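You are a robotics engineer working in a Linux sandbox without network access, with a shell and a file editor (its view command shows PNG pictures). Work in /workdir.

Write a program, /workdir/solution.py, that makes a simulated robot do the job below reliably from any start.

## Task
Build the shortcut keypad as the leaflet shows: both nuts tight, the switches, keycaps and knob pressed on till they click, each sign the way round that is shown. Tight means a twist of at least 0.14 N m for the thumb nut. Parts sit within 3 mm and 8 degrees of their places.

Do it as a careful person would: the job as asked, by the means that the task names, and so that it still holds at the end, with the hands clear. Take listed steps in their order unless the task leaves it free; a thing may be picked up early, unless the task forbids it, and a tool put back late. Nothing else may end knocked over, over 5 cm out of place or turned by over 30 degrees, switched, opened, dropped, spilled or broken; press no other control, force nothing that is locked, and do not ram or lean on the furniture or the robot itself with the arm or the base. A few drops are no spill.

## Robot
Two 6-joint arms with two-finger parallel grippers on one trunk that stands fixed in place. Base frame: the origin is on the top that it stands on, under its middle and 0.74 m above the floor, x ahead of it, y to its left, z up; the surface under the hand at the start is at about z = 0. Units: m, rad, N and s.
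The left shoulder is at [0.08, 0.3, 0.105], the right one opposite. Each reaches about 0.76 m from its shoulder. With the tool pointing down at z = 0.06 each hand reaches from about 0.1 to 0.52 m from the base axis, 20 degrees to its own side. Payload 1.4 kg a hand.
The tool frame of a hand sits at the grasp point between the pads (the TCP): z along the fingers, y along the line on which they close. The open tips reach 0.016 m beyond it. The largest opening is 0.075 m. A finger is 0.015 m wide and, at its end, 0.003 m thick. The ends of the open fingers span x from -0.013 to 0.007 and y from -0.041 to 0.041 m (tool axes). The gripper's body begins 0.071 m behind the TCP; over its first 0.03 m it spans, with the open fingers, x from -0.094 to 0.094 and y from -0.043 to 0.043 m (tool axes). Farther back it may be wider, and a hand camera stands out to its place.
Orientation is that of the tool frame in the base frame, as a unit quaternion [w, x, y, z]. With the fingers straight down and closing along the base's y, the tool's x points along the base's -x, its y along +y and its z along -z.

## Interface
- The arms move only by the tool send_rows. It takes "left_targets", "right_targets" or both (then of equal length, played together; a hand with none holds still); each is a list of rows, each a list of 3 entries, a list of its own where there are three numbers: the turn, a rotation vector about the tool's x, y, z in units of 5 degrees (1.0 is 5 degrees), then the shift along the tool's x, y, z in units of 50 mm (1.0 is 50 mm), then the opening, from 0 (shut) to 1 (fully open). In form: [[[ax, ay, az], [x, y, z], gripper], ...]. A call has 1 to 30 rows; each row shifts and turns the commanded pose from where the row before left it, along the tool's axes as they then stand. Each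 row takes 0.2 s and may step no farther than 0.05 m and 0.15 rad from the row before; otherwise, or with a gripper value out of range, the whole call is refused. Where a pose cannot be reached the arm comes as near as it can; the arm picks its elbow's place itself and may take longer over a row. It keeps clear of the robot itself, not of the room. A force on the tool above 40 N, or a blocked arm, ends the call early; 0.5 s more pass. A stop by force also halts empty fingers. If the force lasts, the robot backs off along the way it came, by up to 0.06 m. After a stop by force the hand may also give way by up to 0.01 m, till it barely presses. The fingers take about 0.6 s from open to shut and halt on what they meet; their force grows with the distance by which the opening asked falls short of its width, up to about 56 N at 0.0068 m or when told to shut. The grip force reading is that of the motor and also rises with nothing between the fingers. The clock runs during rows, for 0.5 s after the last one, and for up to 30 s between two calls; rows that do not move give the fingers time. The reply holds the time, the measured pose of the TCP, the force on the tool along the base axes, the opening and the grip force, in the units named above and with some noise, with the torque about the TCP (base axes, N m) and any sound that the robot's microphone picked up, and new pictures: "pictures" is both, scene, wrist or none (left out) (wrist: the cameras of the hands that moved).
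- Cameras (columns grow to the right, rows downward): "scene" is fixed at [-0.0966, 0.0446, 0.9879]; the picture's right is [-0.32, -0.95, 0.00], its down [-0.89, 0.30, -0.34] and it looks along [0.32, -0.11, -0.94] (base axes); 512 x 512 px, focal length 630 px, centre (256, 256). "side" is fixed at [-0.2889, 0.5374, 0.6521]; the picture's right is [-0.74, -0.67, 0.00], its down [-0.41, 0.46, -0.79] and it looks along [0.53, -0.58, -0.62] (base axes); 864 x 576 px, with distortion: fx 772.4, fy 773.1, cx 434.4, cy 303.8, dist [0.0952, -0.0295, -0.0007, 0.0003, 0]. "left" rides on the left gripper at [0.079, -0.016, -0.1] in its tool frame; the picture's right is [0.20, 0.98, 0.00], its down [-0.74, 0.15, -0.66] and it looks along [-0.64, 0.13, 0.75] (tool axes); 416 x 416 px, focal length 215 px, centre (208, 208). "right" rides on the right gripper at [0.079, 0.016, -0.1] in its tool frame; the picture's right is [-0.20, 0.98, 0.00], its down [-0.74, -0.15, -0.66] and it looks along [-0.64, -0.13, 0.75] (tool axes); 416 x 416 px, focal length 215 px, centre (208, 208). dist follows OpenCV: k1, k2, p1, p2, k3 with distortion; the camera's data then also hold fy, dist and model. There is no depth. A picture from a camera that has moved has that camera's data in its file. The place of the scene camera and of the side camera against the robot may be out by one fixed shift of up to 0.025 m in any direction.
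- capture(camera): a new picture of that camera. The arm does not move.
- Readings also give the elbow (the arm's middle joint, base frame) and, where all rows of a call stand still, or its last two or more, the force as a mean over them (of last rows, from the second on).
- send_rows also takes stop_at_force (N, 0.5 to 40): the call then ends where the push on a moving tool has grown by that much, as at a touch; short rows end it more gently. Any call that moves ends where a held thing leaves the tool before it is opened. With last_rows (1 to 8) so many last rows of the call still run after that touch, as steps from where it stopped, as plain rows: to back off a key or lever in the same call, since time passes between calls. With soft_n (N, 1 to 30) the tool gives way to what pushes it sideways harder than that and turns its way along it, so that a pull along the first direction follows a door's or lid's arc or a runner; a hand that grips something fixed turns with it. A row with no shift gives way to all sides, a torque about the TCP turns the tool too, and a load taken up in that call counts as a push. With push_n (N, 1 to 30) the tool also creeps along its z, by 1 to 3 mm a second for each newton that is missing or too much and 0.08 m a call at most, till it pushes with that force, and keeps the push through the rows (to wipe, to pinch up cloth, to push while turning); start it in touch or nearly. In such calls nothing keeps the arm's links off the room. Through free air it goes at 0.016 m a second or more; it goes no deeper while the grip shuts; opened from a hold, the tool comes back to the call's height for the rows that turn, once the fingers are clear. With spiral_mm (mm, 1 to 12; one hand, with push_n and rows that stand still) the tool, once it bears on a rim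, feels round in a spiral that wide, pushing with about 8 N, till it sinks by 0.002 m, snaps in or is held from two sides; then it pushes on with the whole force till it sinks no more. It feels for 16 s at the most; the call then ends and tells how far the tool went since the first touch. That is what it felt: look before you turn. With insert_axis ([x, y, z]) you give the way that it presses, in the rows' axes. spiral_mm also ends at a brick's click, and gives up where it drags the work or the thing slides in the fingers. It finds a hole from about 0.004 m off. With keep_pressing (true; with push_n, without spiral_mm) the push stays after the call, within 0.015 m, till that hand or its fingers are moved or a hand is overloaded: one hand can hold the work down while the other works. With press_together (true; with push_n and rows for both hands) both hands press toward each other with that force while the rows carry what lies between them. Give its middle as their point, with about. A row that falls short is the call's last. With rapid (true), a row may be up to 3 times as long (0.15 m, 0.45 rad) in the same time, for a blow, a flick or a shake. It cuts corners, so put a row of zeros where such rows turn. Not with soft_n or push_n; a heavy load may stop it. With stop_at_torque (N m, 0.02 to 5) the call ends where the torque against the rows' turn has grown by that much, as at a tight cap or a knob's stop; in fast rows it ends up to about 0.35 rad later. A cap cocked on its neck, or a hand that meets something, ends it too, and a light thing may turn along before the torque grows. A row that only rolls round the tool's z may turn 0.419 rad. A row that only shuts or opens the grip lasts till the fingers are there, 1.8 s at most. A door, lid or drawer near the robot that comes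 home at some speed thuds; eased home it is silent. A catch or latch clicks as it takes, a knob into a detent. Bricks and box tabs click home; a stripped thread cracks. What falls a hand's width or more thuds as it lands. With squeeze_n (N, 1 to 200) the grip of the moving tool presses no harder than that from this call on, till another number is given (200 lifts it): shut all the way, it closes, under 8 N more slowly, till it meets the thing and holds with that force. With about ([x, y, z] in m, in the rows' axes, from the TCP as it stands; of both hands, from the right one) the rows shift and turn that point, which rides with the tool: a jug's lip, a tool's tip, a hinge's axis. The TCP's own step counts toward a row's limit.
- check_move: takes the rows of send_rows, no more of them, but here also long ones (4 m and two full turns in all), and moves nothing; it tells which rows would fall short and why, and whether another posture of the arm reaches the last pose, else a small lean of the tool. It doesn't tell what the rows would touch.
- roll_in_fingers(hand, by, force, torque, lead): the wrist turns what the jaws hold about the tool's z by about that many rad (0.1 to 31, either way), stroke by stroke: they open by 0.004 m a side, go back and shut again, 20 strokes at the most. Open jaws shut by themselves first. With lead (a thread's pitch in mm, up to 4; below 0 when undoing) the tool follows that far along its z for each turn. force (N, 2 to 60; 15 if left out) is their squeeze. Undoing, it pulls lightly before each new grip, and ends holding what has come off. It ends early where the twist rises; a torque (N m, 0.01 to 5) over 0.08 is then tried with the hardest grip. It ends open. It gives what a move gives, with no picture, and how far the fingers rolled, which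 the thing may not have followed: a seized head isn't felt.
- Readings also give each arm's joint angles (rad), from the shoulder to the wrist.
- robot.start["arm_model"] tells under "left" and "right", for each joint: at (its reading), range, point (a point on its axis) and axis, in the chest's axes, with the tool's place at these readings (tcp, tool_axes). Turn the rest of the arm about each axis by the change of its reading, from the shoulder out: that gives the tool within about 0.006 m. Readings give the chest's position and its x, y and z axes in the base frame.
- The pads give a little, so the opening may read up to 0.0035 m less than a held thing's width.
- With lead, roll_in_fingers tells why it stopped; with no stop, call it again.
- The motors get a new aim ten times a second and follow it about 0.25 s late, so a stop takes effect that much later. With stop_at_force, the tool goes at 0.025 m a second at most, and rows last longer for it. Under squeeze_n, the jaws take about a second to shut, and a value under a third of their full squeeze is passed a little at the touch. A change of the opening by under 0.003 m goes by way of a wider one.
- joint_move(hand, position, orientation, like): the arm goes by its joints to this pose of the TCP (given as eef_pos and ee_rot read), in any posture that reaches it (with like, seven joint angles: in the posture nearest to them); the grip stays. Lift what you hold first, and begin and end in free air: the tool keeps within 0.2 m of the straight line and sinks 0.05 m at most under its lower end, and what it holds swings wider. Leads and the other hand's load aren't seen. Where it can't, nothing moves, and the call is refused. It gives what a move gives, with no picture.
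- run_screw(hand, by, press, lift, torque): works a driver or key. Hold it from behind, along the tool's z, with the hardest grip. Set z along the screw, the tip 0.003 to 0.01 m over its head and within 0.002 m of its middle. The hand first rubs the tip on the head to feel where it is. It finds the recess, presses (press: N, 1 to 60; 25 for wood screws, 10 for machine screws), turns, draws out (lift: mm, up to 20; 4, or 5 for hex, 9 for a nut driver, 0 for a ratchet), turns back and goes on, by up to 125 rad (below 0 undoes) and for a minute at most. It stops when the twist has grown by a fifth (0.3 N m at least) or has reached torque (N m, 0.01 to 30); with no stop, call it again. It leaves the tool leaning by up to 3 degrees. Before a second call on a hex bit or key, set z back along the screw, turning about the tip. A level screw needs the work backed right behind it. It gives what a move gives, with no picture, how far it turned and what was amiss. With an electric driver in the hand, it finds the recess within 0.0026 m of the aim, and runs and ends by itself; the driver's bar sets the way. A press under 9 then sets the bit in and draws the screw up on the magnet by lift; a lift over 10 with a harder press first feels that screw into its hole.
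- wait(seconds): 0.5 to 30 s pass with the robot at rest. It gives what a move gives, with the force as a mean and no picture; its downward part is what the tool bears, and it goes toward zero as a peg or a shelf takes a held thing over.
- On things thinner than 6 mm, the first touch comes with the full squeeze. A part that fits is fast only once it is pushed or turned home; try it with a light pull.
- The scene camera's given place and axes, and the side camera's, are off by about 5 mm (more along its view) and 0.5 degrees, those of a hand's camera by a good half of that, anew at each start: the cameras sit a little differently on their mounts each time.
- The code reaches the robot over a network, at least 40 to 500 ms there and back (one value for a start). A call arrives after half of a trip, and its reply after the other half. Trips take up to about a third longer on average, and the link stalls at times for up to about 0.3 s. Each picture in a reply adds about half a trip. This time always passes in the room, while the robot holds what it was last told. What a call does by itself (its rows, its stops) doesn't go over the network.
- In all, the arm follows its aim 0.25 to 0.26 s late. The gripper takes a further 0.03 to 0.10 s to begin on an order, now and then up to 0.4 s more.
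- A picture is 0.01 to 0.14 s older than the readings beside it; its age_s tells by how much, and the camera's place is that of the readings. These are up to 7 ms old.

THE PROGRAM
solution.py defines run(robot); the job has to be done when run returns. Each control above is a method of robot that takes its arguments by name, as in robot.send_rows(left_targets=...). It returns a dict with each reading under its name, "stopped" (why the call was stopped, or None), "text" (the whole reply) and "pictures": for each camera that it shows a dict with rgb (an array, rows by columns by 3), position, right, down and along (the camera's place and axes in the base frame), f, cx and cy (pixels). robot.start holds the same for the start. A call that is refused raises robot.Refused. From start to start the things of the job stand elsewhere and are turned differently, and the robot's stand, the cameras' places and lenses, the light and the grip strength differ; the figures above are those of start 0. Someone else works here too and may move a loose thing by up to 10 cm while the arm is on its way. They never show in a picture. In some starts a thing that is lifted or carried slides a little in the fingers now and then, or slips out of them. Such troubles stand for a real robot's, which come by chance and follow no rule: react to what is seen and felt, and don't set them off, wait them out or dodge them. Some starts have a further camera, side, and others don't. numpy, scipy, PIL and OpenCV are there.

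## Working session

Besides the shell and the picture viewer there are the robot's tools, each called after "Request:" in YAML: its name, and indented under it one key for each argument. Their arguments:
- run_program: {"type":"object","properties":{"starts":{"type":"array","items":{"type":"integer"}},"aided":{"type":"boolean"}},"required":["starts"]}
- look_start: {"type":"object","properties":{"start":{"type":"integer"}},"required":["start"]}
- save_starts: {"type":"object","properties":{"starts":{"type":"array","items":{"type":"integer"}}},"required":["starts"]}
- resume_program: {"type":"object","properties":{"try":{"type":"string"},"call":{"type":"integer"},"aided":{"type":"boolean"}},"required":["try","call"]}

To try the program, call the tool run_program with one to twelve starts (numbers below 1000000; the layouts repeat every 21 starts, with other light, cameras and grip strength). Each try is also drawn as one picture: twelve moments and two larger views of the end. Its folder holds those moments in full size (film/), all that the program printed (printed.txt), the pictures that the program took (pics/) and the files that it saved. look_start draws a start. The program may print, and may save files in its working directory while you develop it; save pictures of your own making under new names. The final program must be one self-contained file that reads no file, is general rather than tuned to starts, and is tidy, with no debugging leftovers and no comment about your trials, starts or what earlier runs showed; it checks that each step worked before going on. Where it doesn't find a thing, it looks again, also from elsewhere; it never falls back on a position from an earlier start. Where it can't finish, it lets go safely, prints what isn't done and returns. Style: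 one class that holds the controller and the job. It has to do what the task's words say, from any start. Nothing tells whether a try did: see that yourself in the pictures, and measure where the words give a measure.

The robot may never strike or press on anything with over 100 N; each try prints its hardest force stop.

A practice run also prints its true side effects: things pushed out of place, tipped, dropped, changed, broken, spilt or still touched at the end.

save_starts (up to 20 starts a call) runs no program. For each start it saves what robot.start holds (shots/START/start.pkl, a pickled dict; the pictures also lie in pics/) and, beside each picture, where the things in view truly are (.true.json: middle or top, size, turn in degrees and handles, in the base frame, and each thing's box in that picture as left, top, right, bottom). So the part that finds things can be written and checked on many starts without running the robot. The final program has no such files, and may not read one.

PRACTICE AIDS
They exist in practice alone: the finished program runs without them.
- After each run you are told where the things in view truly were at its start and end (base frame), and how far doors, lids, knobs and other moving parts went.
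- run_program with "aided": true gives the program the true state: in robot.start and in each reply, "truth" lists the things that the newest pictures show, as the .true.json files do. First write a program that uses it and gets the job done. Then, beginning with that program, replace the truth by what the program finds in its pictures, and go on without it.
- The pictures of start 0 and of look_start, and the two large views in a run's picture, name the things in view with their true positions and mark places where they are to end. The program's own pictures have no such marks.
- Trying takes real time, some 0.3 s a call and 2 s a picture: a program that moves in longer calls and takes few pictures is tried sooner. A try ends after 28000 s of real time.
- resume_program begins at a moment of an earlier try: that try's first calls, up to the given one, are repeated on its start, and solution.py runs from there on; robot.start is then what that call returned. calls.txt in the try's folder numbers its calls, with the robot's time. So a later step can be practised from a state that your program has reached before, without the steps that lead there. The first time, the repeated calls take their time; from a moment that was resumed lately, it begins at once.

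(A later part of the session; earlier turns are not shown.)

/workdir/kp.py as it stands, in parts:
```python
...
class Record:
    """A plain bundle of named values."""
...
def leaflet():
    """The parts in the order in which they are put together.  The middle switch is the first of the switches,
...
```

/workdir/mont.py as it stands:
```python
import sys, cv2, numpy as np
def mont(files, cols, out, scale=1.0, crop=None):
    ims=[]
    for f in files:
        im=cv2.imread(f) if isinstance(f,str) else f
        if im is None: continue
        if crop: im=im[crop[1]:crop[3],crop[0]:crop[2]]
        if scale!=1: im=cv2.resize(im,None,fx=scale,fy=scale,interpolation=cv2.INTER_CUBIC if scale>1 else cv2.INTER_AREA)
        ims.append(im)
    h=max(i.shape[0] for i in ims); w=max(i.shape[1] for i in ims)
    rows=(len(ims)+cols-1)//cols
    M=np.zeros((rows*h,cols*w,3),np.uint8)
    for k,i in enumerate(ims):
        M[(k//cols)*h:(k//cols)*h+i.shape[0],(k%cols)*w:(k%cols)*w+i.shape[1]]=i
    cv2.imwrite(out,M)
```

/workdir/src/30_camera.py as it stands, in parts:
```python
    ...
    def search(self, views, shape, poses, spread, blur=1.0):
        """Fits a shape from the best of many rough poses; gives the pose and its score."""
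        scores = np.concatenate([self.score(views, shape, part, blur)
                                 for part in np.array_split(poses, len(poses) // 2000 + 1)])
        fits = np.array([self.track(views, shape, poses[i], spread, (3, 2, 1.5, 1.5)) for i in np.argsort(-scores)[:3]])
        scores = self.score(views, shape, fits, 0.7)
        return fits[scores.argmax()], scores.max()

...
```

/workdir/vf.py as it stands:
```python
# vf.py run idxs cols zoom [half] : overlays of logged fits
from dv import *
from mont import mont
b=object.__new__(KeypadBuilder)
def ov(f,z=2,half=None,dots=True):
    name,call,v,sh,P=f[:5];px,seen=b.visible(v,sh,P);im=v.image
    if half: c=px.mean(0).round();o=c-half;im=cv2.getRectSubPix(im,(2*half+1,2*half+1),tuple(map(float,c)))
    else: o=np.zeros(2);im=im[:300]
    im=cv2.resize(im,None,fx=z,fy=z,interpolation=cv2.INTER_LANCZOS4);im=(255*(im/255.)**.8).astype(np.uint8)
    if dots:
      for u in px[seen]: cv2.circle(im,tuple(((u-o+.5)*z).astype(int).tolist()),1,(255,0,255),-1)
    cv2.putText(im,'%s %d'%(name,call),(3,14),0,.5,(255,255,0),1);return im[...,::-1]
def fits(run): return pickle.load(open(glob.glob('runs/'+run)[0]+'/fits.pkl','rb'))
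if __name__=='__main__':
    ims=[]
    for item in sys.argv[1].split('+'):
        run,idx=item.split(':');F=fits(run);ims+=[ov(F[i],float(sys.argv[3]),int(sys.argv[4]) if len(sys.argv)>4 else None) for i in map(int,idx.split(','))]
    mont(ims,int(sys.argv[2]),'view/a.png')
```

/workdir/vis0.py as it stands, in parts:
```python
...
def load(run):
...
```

Request:
run_program:
  starts: [230,211,223,228,220,224,227,226]
  aided: true

```text
start 230: the program ran to its end; ended at 822 s after 1691 calls; force stops 0; side effects: none; picture: runs/068_start230/film.png
truly, at the start (base frame, m): keypad base middle [0.234, -0.076, 0.019], turned -93.0 degrees; circuit board middle [0.355, -0.057, 0.019], turned -106.0 degrees; switch plate middle [0.427, -0.1, 0.012], turned -90.0 degrees; thumb nut middle [0.195, 0.134, 0.007], turned -120.0 degrees; thumb nut middle [0.438, 0.091, 0.007], turned -103.0 degrees; red key switch middle [0.09, -0.159, 0.008], turned -6.0 degrees; blue key switch middle [0.303, 0.158, 0.008], turned 178.0 degrees; yellow key switch middle [0.147, -0.135, 0.008], turned -129.0 degrees; green key switch middle [0.157, 0.16, 0.008], turned 171.0 degrees; brown key switch middle [0.201, 0.203, 0.008], turned -3.0 degrees; teal keycap middle [0.354, -0.223, 0.006], turned -68.0 degrees; orange keycap middle [0.33, -0.321, 0.006], turned 147.0 degrees; purple keycap middle [0.205, -0.328, 0.006], turned -113.0 degrees; pink keycap middle [0.249, -0.255, 0.006], turned -7.0 degrees; cream keycap middle [0.132, -0.205, 0.006], turned -148.0 degrees; knurled knob middle [0.397, -0.386, 0.009], turned 173.0 degrees
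truly, at the end (base frame, m): keypad base middle [0.234, -0.076, 0.019], turned -93.0 degrees; circuit board middle [0.355, -0.057, 0.019], turned -106.0 degrees; switch plate middle [0.427, -0.1, 0.012], turned -90.0 degrees; thumb nut middle [0.195, 0.134, 0.007], turned -120.0 degrees; thumb nut middle [0.438, 0.091, 0.007], turned -103.0 degrees; red key switch middle [0.09, -0.159, 0.008], turned -6.0 degrees; blue key switch middle [0.303, 0.158, 0.008], turned 178.0 degrees; yellow key switch middle [0.147, -0.135, 0.008], turned -129.0 degrees; green key switch middle [0.157, 0.16, 0.008], turned 171.0 degrees; brown key switch middle [0.201, 0.203, 0.008], turned -3.0 degrees; teal keycap middle [0.354, -0.223, 0.006], turned -68.0 degrees; orange keycap middle [0.33, -0.321, 0.006], turned 147.0 degrees; purple keycap middle [0.205, -0.328, 0.006], turned -113.0 degrees; pink keycap middle [0.249, -0.255, 0.006], turned -7.0 degrees; cream keycap middle [0.132, -0.205, 0.006], turned -148.0 degrees; knurled knob middle [0.397, -0.386, 0.009], turned 173.0 degrees
cpu 40

start 211: the program ran to its end; ended at 915 s after 558 calls; force stops 0; side effects: none; picture: runs/068_start211/film.png
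truly, at the start (base frame, m): keypad base middle [0.118, -0.071, 0.019], turned 93.0 degrees; circuit board middle [0.346, -0.059, 0.019], turned -87.0 degrees; switch plate middle [0.435, -0.059, 0.012], turned -91.0 degrees; thumb nut middle [0.439, 0.083, 0.007], turned -23.0 degrees; thumb nut middle [0.153, 0.262, 0.007], turned 134.0 degrees; red key switch middle [0.228, 0.185, 0.008], turned -138.0 degrees; blue key switch middle [0.187, -0.191, 0.008], turned -149.0 degrees; yellow key switch middle [0.242, -0.004, 0.008], turned 76.0 degrees; green key switch middle [0.333, 0.195, 0.008], turned -159.0 degrees; brown key switch middle [0.384, 0.224, 0.008], turned 126.0 degrees; teal keycap middle [0.031, -0.102, 0.006], turned 130.0 degrees; orange keycap middle [0.441, -0.281, 0.006], turned 76.0 degrees; purple keycap middle [0.195, -0.046, 0.006], turned 128.0 degrees; pink keycap middle [0.242, -0.353, 0.006], turned 48.0 degrees; cream keycap middle [0.286, -0.296, 0.006], turned -52.0 degrees; knurled knob middle [0.227, -0.131, 0.009], turned 48.0 degrees
truly, at the end (base frame, m): keypad base middle [0.118, -0.071, 0.019], turned 93.0 degrees; circuit board middle [0.346, -0.059, 0.019], turned -87.0 degrees; switch plate middle [0.435, -0.059, 0.012], turned -91.0 degrees; thumb nut middle [0.302, 0.193, 0.007], turned 30.0 degrees; thumb nut middle [0.32, 0.109, 0.007], turned -90.0 degrees; red key switch middle [0.228, 0.185, 0.008], turned -138.0 degrees; blue key switch middle [0.268, -0.081, 0.008], turned -89.0 degrees; yellow key switch middle [0.242, -0.004, 0.008], turned 76.0 degrees; green key switch middle [0.337, 0.122, 0.007], turned -44.0 degrees; brown key switch middle [0.384, 0.224, 0.008], turned 126.0 degrees; teal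 keycap middle [0.031, -0.102, 0.006], turned 130.0 degrees; orange keycap middle [0.263, 0.061, 0.006], turned -43.0 degrees; purple keycap middle [0.195, -0.046, 0.006], turned 128.0 degrees; pink keycap middle [0.242, -0.353, 0.006], turned 48.0 degrees; cream keycap middle [0.286, -0.296, 0.006], turned -52.0 degrees; knurled knob middle [0.232, -0.139, 0.009], turned -142.0 degrees
Not done: board, plate, first nut, second nut, yellow switch, blue switch, red switch, green switch, brown switch, teal keycap, orange keycap, purple keycap, pink keycap, cream keycap, knob
cpu 76

start 223: the program ran to its end; ended at 1084 s after 607 calls; force stops 0; side effects: none; picture: runs/068_start223/film.png
truly, at the start (base frame, m): keypad base middle [0.157, 0.022, 0.019], turned 89.0 degrees; circuit board middle [0.302, -0.014, 0.019], turned -103.0 degrees; switch plate middle [0.377, -0.05, 0.012], turned -90.0 degrees; thumb nut middle [0.387, 0.142, 0.007], turned 11.0 degrees; thumb nut middle [0.055, 0.135, 0.007], turned 169.0 degrees; red key switch middle [0.165, 0.179, 0.008], turned -162.0 degrees; blue key switch middle [0.098, 0.167, 0.008], turned 20.0 degrees; yellow key switch middle [0.281, 0.263, 0.008], turned -150.0 degrees; green key switch middle [0.302, 0.153, 0.008], turned -16.0 degrees; brown key switch middle [0.12, 0.203, 0.008], turned 39.0 degrees; teal keycap middle [0.32, -0.369, 0.006], turned 68.0 degrees; orange keycap middle [0.151, -0.141, 0.006], turned 44.0 degrees; purple keycap middle [0.302, -0.328, 0.006], turned -105.0 degrees; pink keycap middle [0.051, -0.143, 0.006], turned -61.0 degrees; cream keycap middle [0.112, -0.215, 0.006], turned -58.0 degrees; knurled knob middle [0.388, -0.194, 0.009],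 turned -119.0 degrees
truly, at the end (base frame, m): keypad base middle [0.157, 0.022, 0.019], turned 89.0 degrees; circuit board middle [0.302, -0.014, 0.019], turned -103.0 degrees; switch plate middle [0.377, -0.05, 0.012], turned -90.0 degrees; thumb nut middle [0.239, 0.203, 0.007], turned -31.0 degrees; thumb nut middle [0.279, -0.184, 0.007], turned -133.0 degrees; red key switch middle [0.165, 0.179, 0.008], turned -162.0 degrees; blue key switch middle [0.098, 0.167, 0.008], turned 20.0 degrees; yellow key switch middle [0.379, 0.2, 0.008], turned 90.0 degrees; green key switch middle [0.321, 0.158, 0.008], turned 45.0 degrees; brown key switch middle [0.12, 0.203, 0.008], turned 39.0 degrees; teal keycap middle [0.32, -0.369, 0.006], turned 68.0 degrees; orange keycap middle [0.151, -0.141, 0.006], turned 44.0 degrees; purple keycap middle [0.302, -0.328, 0.006], turned -105.0 degrees; pink keycap middle [0.317, 0.221, 0.006], turned -86.0 degrees; cream keycap middle [0.112, -0.215, 0.006], turned -58.0 degrees; knurled knob middle [0.221, -0.145, 0.009], turned 147.0 degrees
Not done: board, plate, first nut, second nut, yellow switch, blue switch, red switch, green switch, brown switch, teal keycap, orange keycap, purple keycap, pink keycap, cream keycap, knob
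cpu 79

start 228: the program ran to its end; ended at 903 s after 592 calls; force stops 0; side effects: none; picture: runs/068_start228/film.png
truly, at the start (base frame, m): keypad base middle [0.26, 0.005, 0.019], turned -87.0 degrees; circuit board middle [0.353, 0.008, 0.019], turned -89.0 degrees; switch plate middle [0.421, 0.001, 0.012], turned -88.0 degrees; thumb nut middle [0.229, 0.191, 0.007], turned 140.0 degrees; thumb nut middle [0.151, 0.255, 0.007], turned 61.0 degrees; red key switch middle [0.371, 0.227, 0.008], turned 88.0 degrees; blue key switch middle [0.188, 0.375, 0.008], turned -164.0 degrees; yellow key switch middle [0.131, 0.151, 0.008], turned 130.0 degrees; green key switch middle [0.305, 0.192, 0.008], turned 129.0 degrees; brown key switch middle [0.159, 0.053, 0.008], turned -129.0 degrees; teal keycap middle [0.126, -0.169, 0.006], turned -12.0 degrees; orange keycap middle [0.323, -0.177, 0.006], turned -37.0 degrees; purple keycap middle [0.441, -0.225, 0.006], turned 97.0 degrees; pink keycap middle [0.18, -0.21, 0.006], turned 115.0 degrees; cream keycap middle [0.229, -0.301, 0.006], turned 30.0 degrees; knurled knob middle [0.287, -0.244, 0.009], turned 170.0 degrees
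truly, at the end (base frame, m): keypad base middle [0.26, 0.005, 0.019], turned -87.0 degrees; circuit board middle [0.353, 0.008, 0.019], turned -89.0 degrees; switch plate middle [0.421, 0.001, 0.012], turned -88.0 degrees; thumb nut middle [0.284, 0.184, 0.007], turned 89.0 degrees; thumb nut middle [0.165, -0.086, 0.007], turned 119.0 degrees; red key switch middle [0.368, 0.23, 0.008], turned 88.0 degrees; blue key switch middle [0.188, 0.375, 0.008], turned -164.0 degrees; yellow key switch middle [0.007, -0.019, 0.008], turned 179.0 degrees; green key switch middle [0.261, -0.166, 0.008], turned -45.0 degrees; brown key switch middle [0.159, 0.053, 0.008], turned -129.0 degrees; teal keycap middle [0.126, -0.169, 0.006], turned -12.0 degrees; orange keycap middle [0.323, -0.177, 0.006], turned -37.0 degrees; purple keycap middle [0.441, -0.225, 0.006], turned 97.0 degrees; pink keycap middle [0.18, -0.21, 0.006], turned 115.0 degrees; cream keycap middle [0.229, -0.301, 0.006], turned 30.0 degrees; knurled knob middle [0.377, -0.167, 0.009], turned -87.0 degrees
Not done: board, plate, first nut, second nut, yellow switch, blue switch, red switch, green switch, brown switch, teal keycap, orange keycap, purple keycap, pink keycap, cream keycap, knob
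cpu 79

start 220: the program ran to its end; ended at 1380 s after 764 calls; force stops 0; side effects: none; picture: runs/068_start220/film.png
truly, at the start (base frame, m): keypad base middle [0.246, 0.096, 0.019], turned -91.0 degrees; circuit board middle [0.38, 0.178, 0.017], turned 73.0 degrees; switch plate middle [0.429, 0.093, 0.012], turned -93.0 degrees; thumb nut middle [0.239, 0.367, 0.007], turned -111.0 degrees; thumb nut middle [0.116, 0.243, 0.007], turned 99.0 degrees; red key switch middle [0.231, 0.43, 0.008], turned -119.0 degrees; blue key switch middle [0.3, 0.349, 0.008], turned 20.0 degrees; yellow key switch middle [0.219, 0.242, 0.008], turned 117.0 degrees; green key switch middle [0.151, 0.341, 0.008], turned 16.0 degrees; brown key switch middle [0.27, 0.307, 0.008], turned -2.0 degrees; teal keycap middle [0.195, -0.076, 0.006], turned 63.0 degrees; purple keycap middle [0.078, -0.132, 0.006], turned -36.0 degrees; pink keycap middle [0.321, -0.15, 0.006], turned 155.0 degrees; cream keycap middle [0.277, -0.095, 0.006], turned 152.0 degrees; knurled knob middle [0.351, -0.073, 0.009], turned 125.0 degrees; output transformer middle [0.39, -0.3, 0.022], turned -90.0 degrees
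truly, at the end (base frame, m): keypad base middle [0.246, 0.096, 0.019], turned -91.0 degrees; circuit board middle [0.38, 0.178, 0.017], turned 73.0 degrees; switch plate middle [0.429, 0.093, 0.012], turned -93.0 degrees; thumb nut middle [0.139, 0.089, 0.007], turned -93.0 degrees; thumb nut middle [0.38, -0.125, 0.007], turned 64.0 degrees; red key switch middle [0.344, -0.064, 0.008], turned -135.0 degrees; blue key switch middle [0.3, 0.356, 0.008], turned 21.0 degrees; yellow key switch middle [0.337, 0.004, 0.008], turned 44.0 degrees; green key switch middle [0.151, 0.341, 0.008], turned 16.0 degrees; brown key switch middle [0.269, 0.307, 0.008], turned -2.0 degrees; teal keycap middle [0.2, -0.075, 0.006], turned 0.0 degrees; purple keycap middle [0.078, -0.132, 0.006], turned -36.0 degrees; pink keycap middle [0.321, -0.15, 0.006], turned 155.0 degrees; cream keycap middle [0.277, -0.095, 0.006], turned 152.0 degrees; knurled knob middle [0.241, -0.144, 0.009], turned -55.0 degrees; brass nut middle [0.225, -0.405, 0.007], turned -90.0 degrees
Not done: board, plate, first nut, second nut, yellow switch, blue switch, red switch, green switch, brown switch, teal keycap, orange keycap, purple keycap, pink keycap, cream keycap, knob
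cpu 96

start 224: the program ran to its end; ended at 1095 s after 634 calls; force stops 0; side effects: none; picture: runs/068_start224/film.png
truly, at the start (base frame, m): keypad base middle [0.248, 0.005, 0.019], turned -102.0 degrees; circuit board middle [0.347, 0.0, 0.019], turned -90.0 degrees; switch plate middle [0.423, 0.007, 0.012], turned -96.0 degrees; thumb nut middle [0.156, 0.202, 0.007], turned -36.0 degrees; thumb nut middle [0.437, 0.218, 0.007], turned -100.0 degrees; red key switch middle [0.256, 0.208, 0.008], turned -170.0 degrees; blue key switch middle [0.294, 0.177, 0.008], turned 166.0 degrees; yellow key switch middle [0.202, 0.208, 0.008], turned -72.0 degrees; green key switch middle [0.189, 0.278, 0.008], turned 45.0 degrees; brown key switch middle [0.335, 0.205, 0.008], turned -56.0 degrees; teal keycap middle [0.212, -0.237, 0.006], turned -129.0 degrees; orange keycap middle [0.093, -0.115, 0.006], turned -116.0 degrees; purple keycap middle [0.066, -0.023, 0.006], turned -87.0 degrees; pink keycap middle [0.415, -0.181, 0.006], turned 168.0 degrees; cream keycap middle [0.165, -0.146, 0.006], turned 130.0 degrees; knurled knob middle [0.282, -0.205, 0.009], turned 82.0 degrees
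truly, at the end (base frame, m): keypad base middle [0.248, 0.005, 0.019], turned -102.0 degrees; circuit board middle [0.349, -0.007, 0.019], turned -91.0 degrees; switch plate middle [0.423, 0.007, 0.012], turned -96.0 degrees; thumb nut middle [0.348, -0.18, 0.007], turned -141.0 degrees; thumb nut middle [0.184, 0.146, 0.007], turned -137.0 degrees; red key switch middle [0.256, 0.208, 0.008], turned -170.0 degrees; blue key switch middle [0.288, -0.16, 0.008], turned 136.0 degrees; yellow key switch middle [0.202, 0.208, 0.008], turned -72.0 degrees; green key switch middle [0.189, 0.278, 0.008], turned 45.0 degrees; brown key switch middle [0.204, 0.065, 0.008], turned -83.0 degrees; teal keycap middle [0.212, -0.237, 0.006], turned -129.0 degrees; orange keycap middle [0.093, -0.115, 0.006], turned -116.0 degrees; purple keycap middle [0.059, -0.026, 0.006], turned -92.0 degrees; pink keycap middle [0.415, -0.181, 0.006], turned 168.0 degrees; cream keycap middle [0.165, -0.146, 0.006], turned 130.0 degrees; knurled knob middle [0.363, 0.164, 0.009], turned -35.0 degrees
Not done: board, plate, first nut, second nut, yellow switch, blue switch, red switch, green switch, brown switch, teal keycap, orange keycap, purple keycap, pink keycap, cream keycap, knob
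cpu 87

start 227: the program ran to its end; ended at 1082 s after 625 calls; force stops 0; side effects: none; picture: runs/068_start227/film.png
truly, at the start (base frame, m): keypad base middle [0.261, -0.001, 0.019], turned -93.0 degrees; circuit board middle [0.347, 0.0, 0.019], turned -90.0 degrees; switch plate middle [0.422, -0.001, 0.012], turned -83.0 degrees; thumb nut middle [0.35, 0.212, 0.007], turned -135.0 degrees; thumb nut middle [0.373, 0.283, 0.007], turned -48.0 degrees; red key switch middle [0.19, 0.282, 0.008], turned 40.0 degrees; blue key switch middle [0.073, 0.081, 0.008], turned -24.0 degrees; yellow key switch middle [0.15, 0.03, 0.008], turned -171.0 degrees; green key switch middle [0.26, 0.384, 0.008], turned 23.0 degrees; brown key switch middle [0.247, 0.265, 0.008], turned 176.0 degrees; teal keycap middle [0.174, -0.057, 0.006], turned 61.0 degrees; orange keycap middle [0.338, -0.24, 0.006], turned 173.0 degrees; purple keycap middle [0.334, -0.292, 0.006], turned -82.0 degrees; pink keycap middle [0.317, -0.145, 0.006], turned -145.0 degrees; cream keycap middle [0.239, -0.287, 0.006], turned 121.0 degrees; knurled knob middle [0.146, -0.172, 0.009], turned -9.0 degrees
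truly, at the end (base frame, m): keypad base middle [0.261, -0.001, 0.019], turned -93.0 degrees; circuit board middle [0.347, 0.0, 0.019], turned -90.0 degrees; switch plate middle [0.422, -0.001, 0.012], turned -83.0 degrees; thumb nut middle [0.166, 0.105, 0.007], turned 63.0 degrees; thumb nut middle [0.284, 0.181, 0.007], turned 1.0 degrees; red key switch middle [0.365, 0.155, 0.008], turned 179.0 degrees; blue key switch middle [0.073, 0.081, 0.008], turned -24.0 degrees; yellow key switch middle [0.15, 0.03, 0.008], turned -171.0 degrees; green key switch middle [0.262, 0.38, 0.008], turned 22.0 degrees; brown key switch middle [0.048, 0.181, 0.008], turned -91.0 degrees; teal keycap middle [0.174, -0.057, 0.006], turned 61.0 degrees; orange keycap middle [0.338, -0.24, 0.006], turned 173.0 degrees; purple keycap middle [0.382, -0.163, 0.006], turned 180.0 degrees; pink keycap middle [0.317, -0.145, 0.006], turned -145.0 degrees; cream keycap middle [0.239, -0.287, 0.006], turned 121.0 degrees; knurled knob middle [0.244, -0.162, 0.009], turned -166.0 degrees
Not done: board, plate, first nut, second nut, yellow switch, blue switch, red switch, green switch, brown switch, teal keycap, orange keycap, purple keycap, pink keycap, cream keycap, knob
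cpu 80

start 226: the program ran to its end; ended at 776 s after 467 calls; force stops 0; side effects: none; picture: runs/068_start226/film.png
truly, at the start (base frame, m): keypad base middle [0.248, 0.0, 0.019], turned -90.0 degrees; circuit board middle [0.152, -0.173, 0.009], turned -178.0 degrees; switch plate middle [0.419, -0.008, 0.012], turned -88.0 degrees; thumb nut middle [0.288, 0.272, 0.007], turned -7.0 degrees; thumb nut middle [0.23, 0.274, 0.007], turned -111.0 degrees; red key switch middle [0.285, 0.186, 0.008], turned -85.0 degrees; blue key switch middle [0.141, -0.005, 0.008], turned -91.0 degrees; yellow key switch middle [0.325, 0.207, 0.008], turned 6.0 degrees; green key switch middle [0.355, 0.263, 0.008], turned -74.0 degrees; brown key switch middle [0.159, 0.217, 0.008], turned 4.0 degrees; teal keycap middle [0.401, -0.308, 0.006], turned 33.0 degrees; orange keycap middle [0.236, -0.313, 0.006], turned 41.0 degrees; purple keycap middle [0.136, 0.05, 0.006], turned 138.0 degrees; pink keycap middle [0.419, -0.166, 0.006], turned -167.0 degrees; cream keycap middle [0.44, -0.247, 0.006], turned 32.0 degrees; knurled knob middle [0.34, 0.116, 0.009], turned 25.0 degrees
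truly, at the end (base frame, m): keypad base middle [0.248, 0.0, 0.019], turned -90.0 degrees; circuit board middle [0.152, -0.173, 0.009], turned -178.0 degrees; switch plate middle [0.419, -0.008, 0.012], turned -88.0 degrees; thumb nut middle [0.221, 0.164, 0.007], turned -6.0 degrees; thumb nut middle [0.307, -0.218, 0.007], turned -100.0 degrees; red key switch middle [0.285, 0.186, 0.008], turned -85.0 degrees; blue key switch middle [0.326, -0.138, 0.008], turned 136.0 degrees; yellow key switch middle [0.325, 0.207, 0.008], turned 6.0 degrees; green key switch middle [0.383, 0.166, 0.008], turned -136.0 degrees; brown key switch middle [0.159, 0.217, 0.008], turned 4.0 degrees; teal keycap middle [0.401, -0.308, 0.006], turned 33.0 degrees; orange keycap middle [0.162, 0.123, 0.006], turned 1.0 degrees; purple keycap middle [0.136, 0.05, 0.006], turned 138.0 degrees; pink keycap middle [0.419, -0.166, 0.006], turned -167.0 degrees; cream keycap middle [0.44, -0.247, 0.006], turned 32.0 degrees; knurled knob middle [0.341, 0.126, 0.009], turned -154.0 degrees
Not done: board, plate, first nut, second nut, yellow switch, blue switch, red switch, green switch, brown switch, teal keycap, orange keycap, purple keycap, pink keycap, cream keycap, knob
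cpu 73
```

```bash
cd /workdir; cat > z8.py <<'E'
import glob,sys,re
for run in sorted(glob.glob('runs/'+sys.argv[1])):
    try: L=open(run+'/log.txt').read().split('\n')
    except Exception: continue
    print('\n'+run[5:],end=' ')
    for l in L:
        w=l.split()
        if len(w)<3: continue
        t=re.search(r' t(\d+)',l);t=t[1] if t else '?'
        if w[2]=='checkpoint' and w[3]!='board': print('\n  ',' '.join(w[3:]),end=': ')
        if w[2]=='descend': print('d'+w[3],end=' ')
        if w[2]=='felt': print('f%.0f'%float(w[3]),end=' ')
        if w[2] in('located','confirm'):
            m=re.search(r' ([\d.]+) \[.*\] (\d)',l);print('%s%s/%s(%s)'%(w[2][0],m[2],t,m[1][2:]),end=' ')
        if w[2]=='TIPPED': print('|',end=' ')
        if w[2]=='gap': print('g',end=' ')
        if w[2] in('MISHAP','LOST'): print('[%s %s]'%(w[0],' '.join(w[3:]).split('|')[0][:50]),end=' ')
        if w[2]=='GOT': print('GOT',*w[-2:],end=' ')
E
python z8.py '068*'
```

```text
068_start211 d-0.97 d5.4 d3.1 d6.3 d5.1 
   blue switch: c0/0(44) f-5 g | l1/90(27) c0/90(34) c1/90(45) c0/90(36) c1/90(46) c0/90(37) c1/90(45) c0/90(34) c1/90(45) c0/90(37) [167 blue switch too many] 
   second nut: c0/0(46) f-2 g | l1/90(30) c1/90(37) c1/90(41) f-3 g c0/0(50) f0 g GOT 0 42 
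   knob: c0/0(06) l0/0(38) c0/0(40) f-1 g | l0/0(42) c0/0(59) f-2 g GOT 0 6 
   orange keycap: c0/0(44) f0 g | l0/0(51) c0/0(59) f0 g GOT 0 -1 
   green switch: c0/0(40) f-1 g | [495 green switch not found near] 
   first nut: c0/0(41) f1 g | l0/180(44) c0/180(44) f-2 g GOT 180 5 
068_start220 d-1.4 d-0.73 d-1.1 d-2.4 d-1.6 d0.27 
   yellow switch: c0/0(51) f-1 g | l0/78(31) c1/78(42) c1/78(44) c1/78(06) l0/78(25) c1/78(39) c1/78(42) f-1 g c0/0(52) f2 g GOT 0 90 
   first nut: c0/0(49) f0 g | l0/0(44) c0/0(43) f1 g GOT 0 99 
   knob: c0/0(41) f-0 g | l0/0(40) c0/0(59) f-1 g GOT 0 -79 
   teal keycap: c0/0(38) c0/0(39) c0/0(39) c0/0(44) c0/0(39) f0 g | l1/101(44) c1/101(53) f-5 g c0/0(36) c0/0(52) c0/0(57) f0 g c0/0(57) f2 g GOT 0 -1 
   red switch: c0/0(42) f-1 g | l0/90(22) c1/90(35) c1/90(29) f0 g c1/90(43) c1/90(10) l0/90(27) c1/90(41) c1/90(42) c1/90(40) c1/90(43) c1/90(42) [664 red switch too many] 
   second nut: c0/0(40) f-2 g | l0/0(48) c0/0(51) f-0 g GOT 0 -65 
068_start223 d-0.51 d0.22 d4.6 d-0.09 d-0.57 d4.1 
   green switch: c0/0(37) f0 g | l0/78(37) c1/78(40) c1/78(41) c1/78(42) c1/78(38) f-0 g c0/0(46) f0 g GOT 0 -90 
   second nut: c0/0(39) f-0 g | l0/0(52) c0/0(56) f-0 g GOT 0 90 
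   knob: l0/0(23) c0/0(41) f-1 g | l0/0(48) c0/0(65) f-0 g GOT 0 77 
   pink keycap: c0/0(55) f-1 g | l0/0(50) c0/0(56) f1 g GOT 0 -1 
   yellow switch: c0/0(39) f-0 g | l0/90(37) c1/90(42) c1/90(39) f-0 g c0/0(56) f0 g GOT 0 -90 
   first nut: c0/0(40) f1 g | l0/180(49) c0/180(54) f-2 g GOT 180 74 
068_start224 d-0.48 d-1.5 d0.97 d-0.55 d0.37 d1.7 
   brown switch: c0/0(39) f0 g | l0/78(33) c1/78(43) c1/78(41) c1/78(30) c0/78(41) c1/78(44) c0/78(45) c1/78(43) c1/78(48) f1 g c1/78(04) l1/78(28) [224 brown switch too many] 
   first nut: c0/0(41) f1 g | l0/0(43) c0/0(53) f-0 g GOT 0 142 
   knob: c0/0(42) f1 g | l1/90(31) c1/90(55) f-12 [338 the fingers do not come down beside the knob ] l1/90(30) c1/90(56) f1 g c0/180(57) f2 g GOT 180 -100 
   cream keycap: c0/0(38) c0/0(56) c0/0(38) c0/0(57) c0/0(38) c0/0(54) c0/0(36) c0/0(54) c0/0(37) [463 cream keycap too many] 
   blue switch: c0/0(47) f-0 g | l0/0(50) c0/0(58) f-4 g c0/0(53) f-0 g GOT 0 -1 
   second nut: c0/0(33) f-0 g | l0/0(45) c2/180(40) c0/180(52) c0/180(42) f-3 g GOT 180 96 
068_start226 d-1.8 d-1.3 d-0.13 d-0.85 d-0.18 d-0.90 
   blue switch: c0/0(47) f-6 g | l0/78(37) c1/78(41) c1/78(44) f-1 g c0/0(53) f0 g GOT 0 -90 
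   first nut: c0/0(40) f-0 g | l0/0(46) c0/0(51) f0 g GOT 0 7 
   knob: c0/0(42) f1 g | l0/0(37) c0/0(64) f1 g GOT 0 -70 
   orange keycap: c0/0(47) f0 g | l0/0(49) c0/0(55) f0 g GOT 0 -2 
   green switch: c0/0(42) f-0 g | l0/122(25) c0/122(30) f0 g GOT 122 -90 
   second nut: c0/0(42) f-0 g | l0/180(43) c0/180(41) f-1 g GOT 180 13 
068_start227 d0.59 d1.0 d3.7 d0.73 d2.2 d2.9 
   red switch: c0/0(45) f-5 g | l0/90(36) c1/90(51) c1/90(49) c1/90(45) c1/90(49) f-1 g c0/0(58) f-0 g GOT 0 179 
   second nut: c0/0(44) f1 g | l0/0(52) c0/0(56) f-0 g GOT 0 7 [236 the second nut slipped out of the fingers ] l0/0(51) c0/0(56) f0 g GOT 0 0 [273 the second nut slipped out of the fingers ] l0/0(51) c0/0(56) f-0 g GOT 0 -3 
   knob: c0/0(44) f1 g | l0/90(28) c1/90(53) c1/90(47) f-0 g c0/0(63) f-0 g GOT 0 165 
   purple keycap: c0/0(45) f-0 g | l0/0(46) c0/0(50) f1 g GOT 0 2 
   brown switch: c0/0(20) f-0 g | [561 brown switch not found near] 
   first nut: c0/0(44) f1 g | l0/0(46) c0/180(53) f-3 g GOT 180 -63 
068_start228 d0.30 d0.41 d5.3 d0.69 d0.83 d2.3 
   green switch: c0/0(38) f1 g | l0/90(33) c1/90(45) c1/90(44) c1/90(27) c1/90(44) f-1 g c0/0(50) f-1 g GOT 0 90 
   first nut: c0/0(45) f0 g | l0/0(41) c0/0(44) f-1 g GOT 0 -88 
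   knob: c0/0(33) f-1 g | l1/85(28) c1/85(47) f-1 g c0/0(57) f-1 g GOT 0 0 
   pink keycap: c0/0(34) c0/0(54) c0/0(35) c0/0(55) c0/0(35) c0/0(49) c0/0(32) c0/0(55) c0/0(32) [401 pink keycap too many] 
   yellow switch: c0/0(40) f-0 g | [496 yellow switch not found near] 
   second nut: c0/0(44) f-0 g | l0/0(44) c0/180(40) f-1 g GOT 180 -129 
```

```bash
cd /workdir && python - <<'E'
import pickle,itertools
O=pickle.load(open('runs/068_start230/reach.pkl','rb'))
for k,g in itertools.groupby(O,lambda o:o[:2]):
    g=list(g);ok=[o for o in g if o[5]];print(k,len(g),len(ok))
    for t in (15,30,45,60):
        s=['%d:%s'%(d,','.join('%d'%round(o[4]) for o in h)) for d,h in itertools.groupby([o for o in ok if round(o[3])==t],lambda o:round(o[2]))]
        if s: print('   ',t,' '.join(s))
E
```

```text
((0.058, -0.214), 'left') 161 0
((0.058, -0.214), 'right') 397 0
((0.1, -0.225), 'left') 151 1
    60 30:30
((0.1, -0.225), 'right') 406 30
    15 0:0
    30 0:0 30:0,30 60:30
    45 0:0,330 30:0,30,60 60:0,30,60 330:330
    60 0:0,30,300,330 30:0,30,60,90,120,300,330 60:0,30,60 90:30,60
((0.02, -0.22), 'left') 154 0
((0.02, -0.22), 'right') 377 0
((0.13, -0.25), 'left') 114 39
    15 90:0
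    30 30:30 60:0,30,300,330 90:0,30,300,330
    45 30:30,180,210 60:0,30,180,240,270,300,330 90:0,30,330 120:0
    60 30:0,30,180,210,240 60:0,180,210,240,270,300,330 90:0,30,330
((0.13, -0.25), 'right') 412 109
    15 0:0,90,300,330 30:0,90,300,330 60:0,90,300,330 90:0 330:330
    30 0:0,60,90,120,270,300,330 30:0,90,120,150,270,300,330 60:0,30,90,300,330 90:0,30,330 120:0,30 300:330 330:60,90,270,300,330
    45 0:0,30,60,90,120,270,300,330 30:0,30,60,90,120,150,270,300,330 60:0,30,60,90,120,300,330 90:0,30,60,330 300:270,300 330:60,270,300,330
    60 0:0,30,60,90,120,270,300,330 30:0,30,60,90,120,300,330 60:0,30,60,90,120,150,300,330 90:30,60,90 300:270,300 330:270,300,330
```

```bash
cd /workdir
cat > z9.py <<'E'
from dv import *
from vf import ov
from mont import mont
TH={t.name:t for t in leaflet()}
def data(pat='068*'):
  D=[]
  for run in sorted(glob.glob('runs/%s/data.pkl'%pat)):
    for what,call,name,pose,views in pickle.load(open(run,'rb')):
        key=name.replace('first ','').replace('second ','').split()[0]
        T=[t for v in views for t in v.truth if key in t['name']]
        if not T: continue
        t=min(T,key=lambda t:norm(np.array(t['centre'])-pose[:3,3]))
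        D.append(Record(run=run[14:17],what=what,call=call,name=name,pose=pose,views=views,t=t,tilt=t['tilt']))
  return D
if __name__=='__main__':
  D=[d for d in data() if d.what=='confirm' and d.tilt>20];seen=set();ims=[]
  for d in D:
    k=d.run,d.name,d.tilt
    if k in seen or len(d.views)<3 or not re.search(sys.argv[1],d.name): continue
    seen.add(k);ims+=[ov((d.run,d.tilt,v,TH[d.name].shape,d.pose),4,28,False) for v in d.views]
  mont(ims,6,'view/a.png')
E
python z9.py switch
```

```text
(no output)
```

View /workdir/view/a.png

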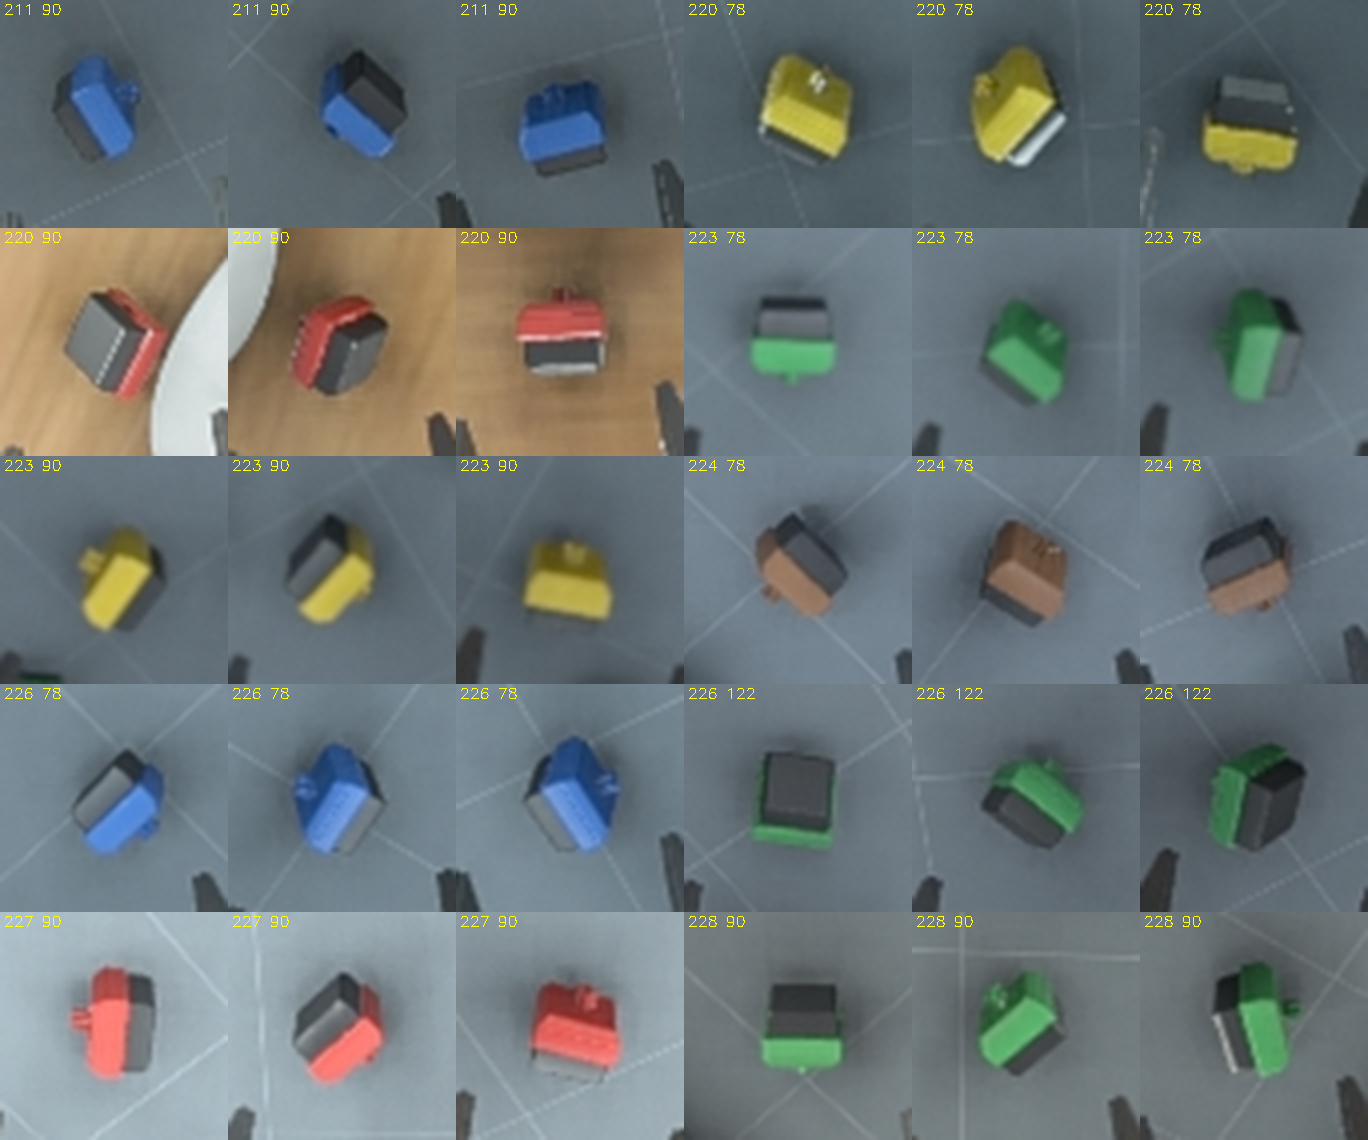

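```bash
cd /workdir && python z9.py 'nut|knob|cap'
```

```text
(no output)
```

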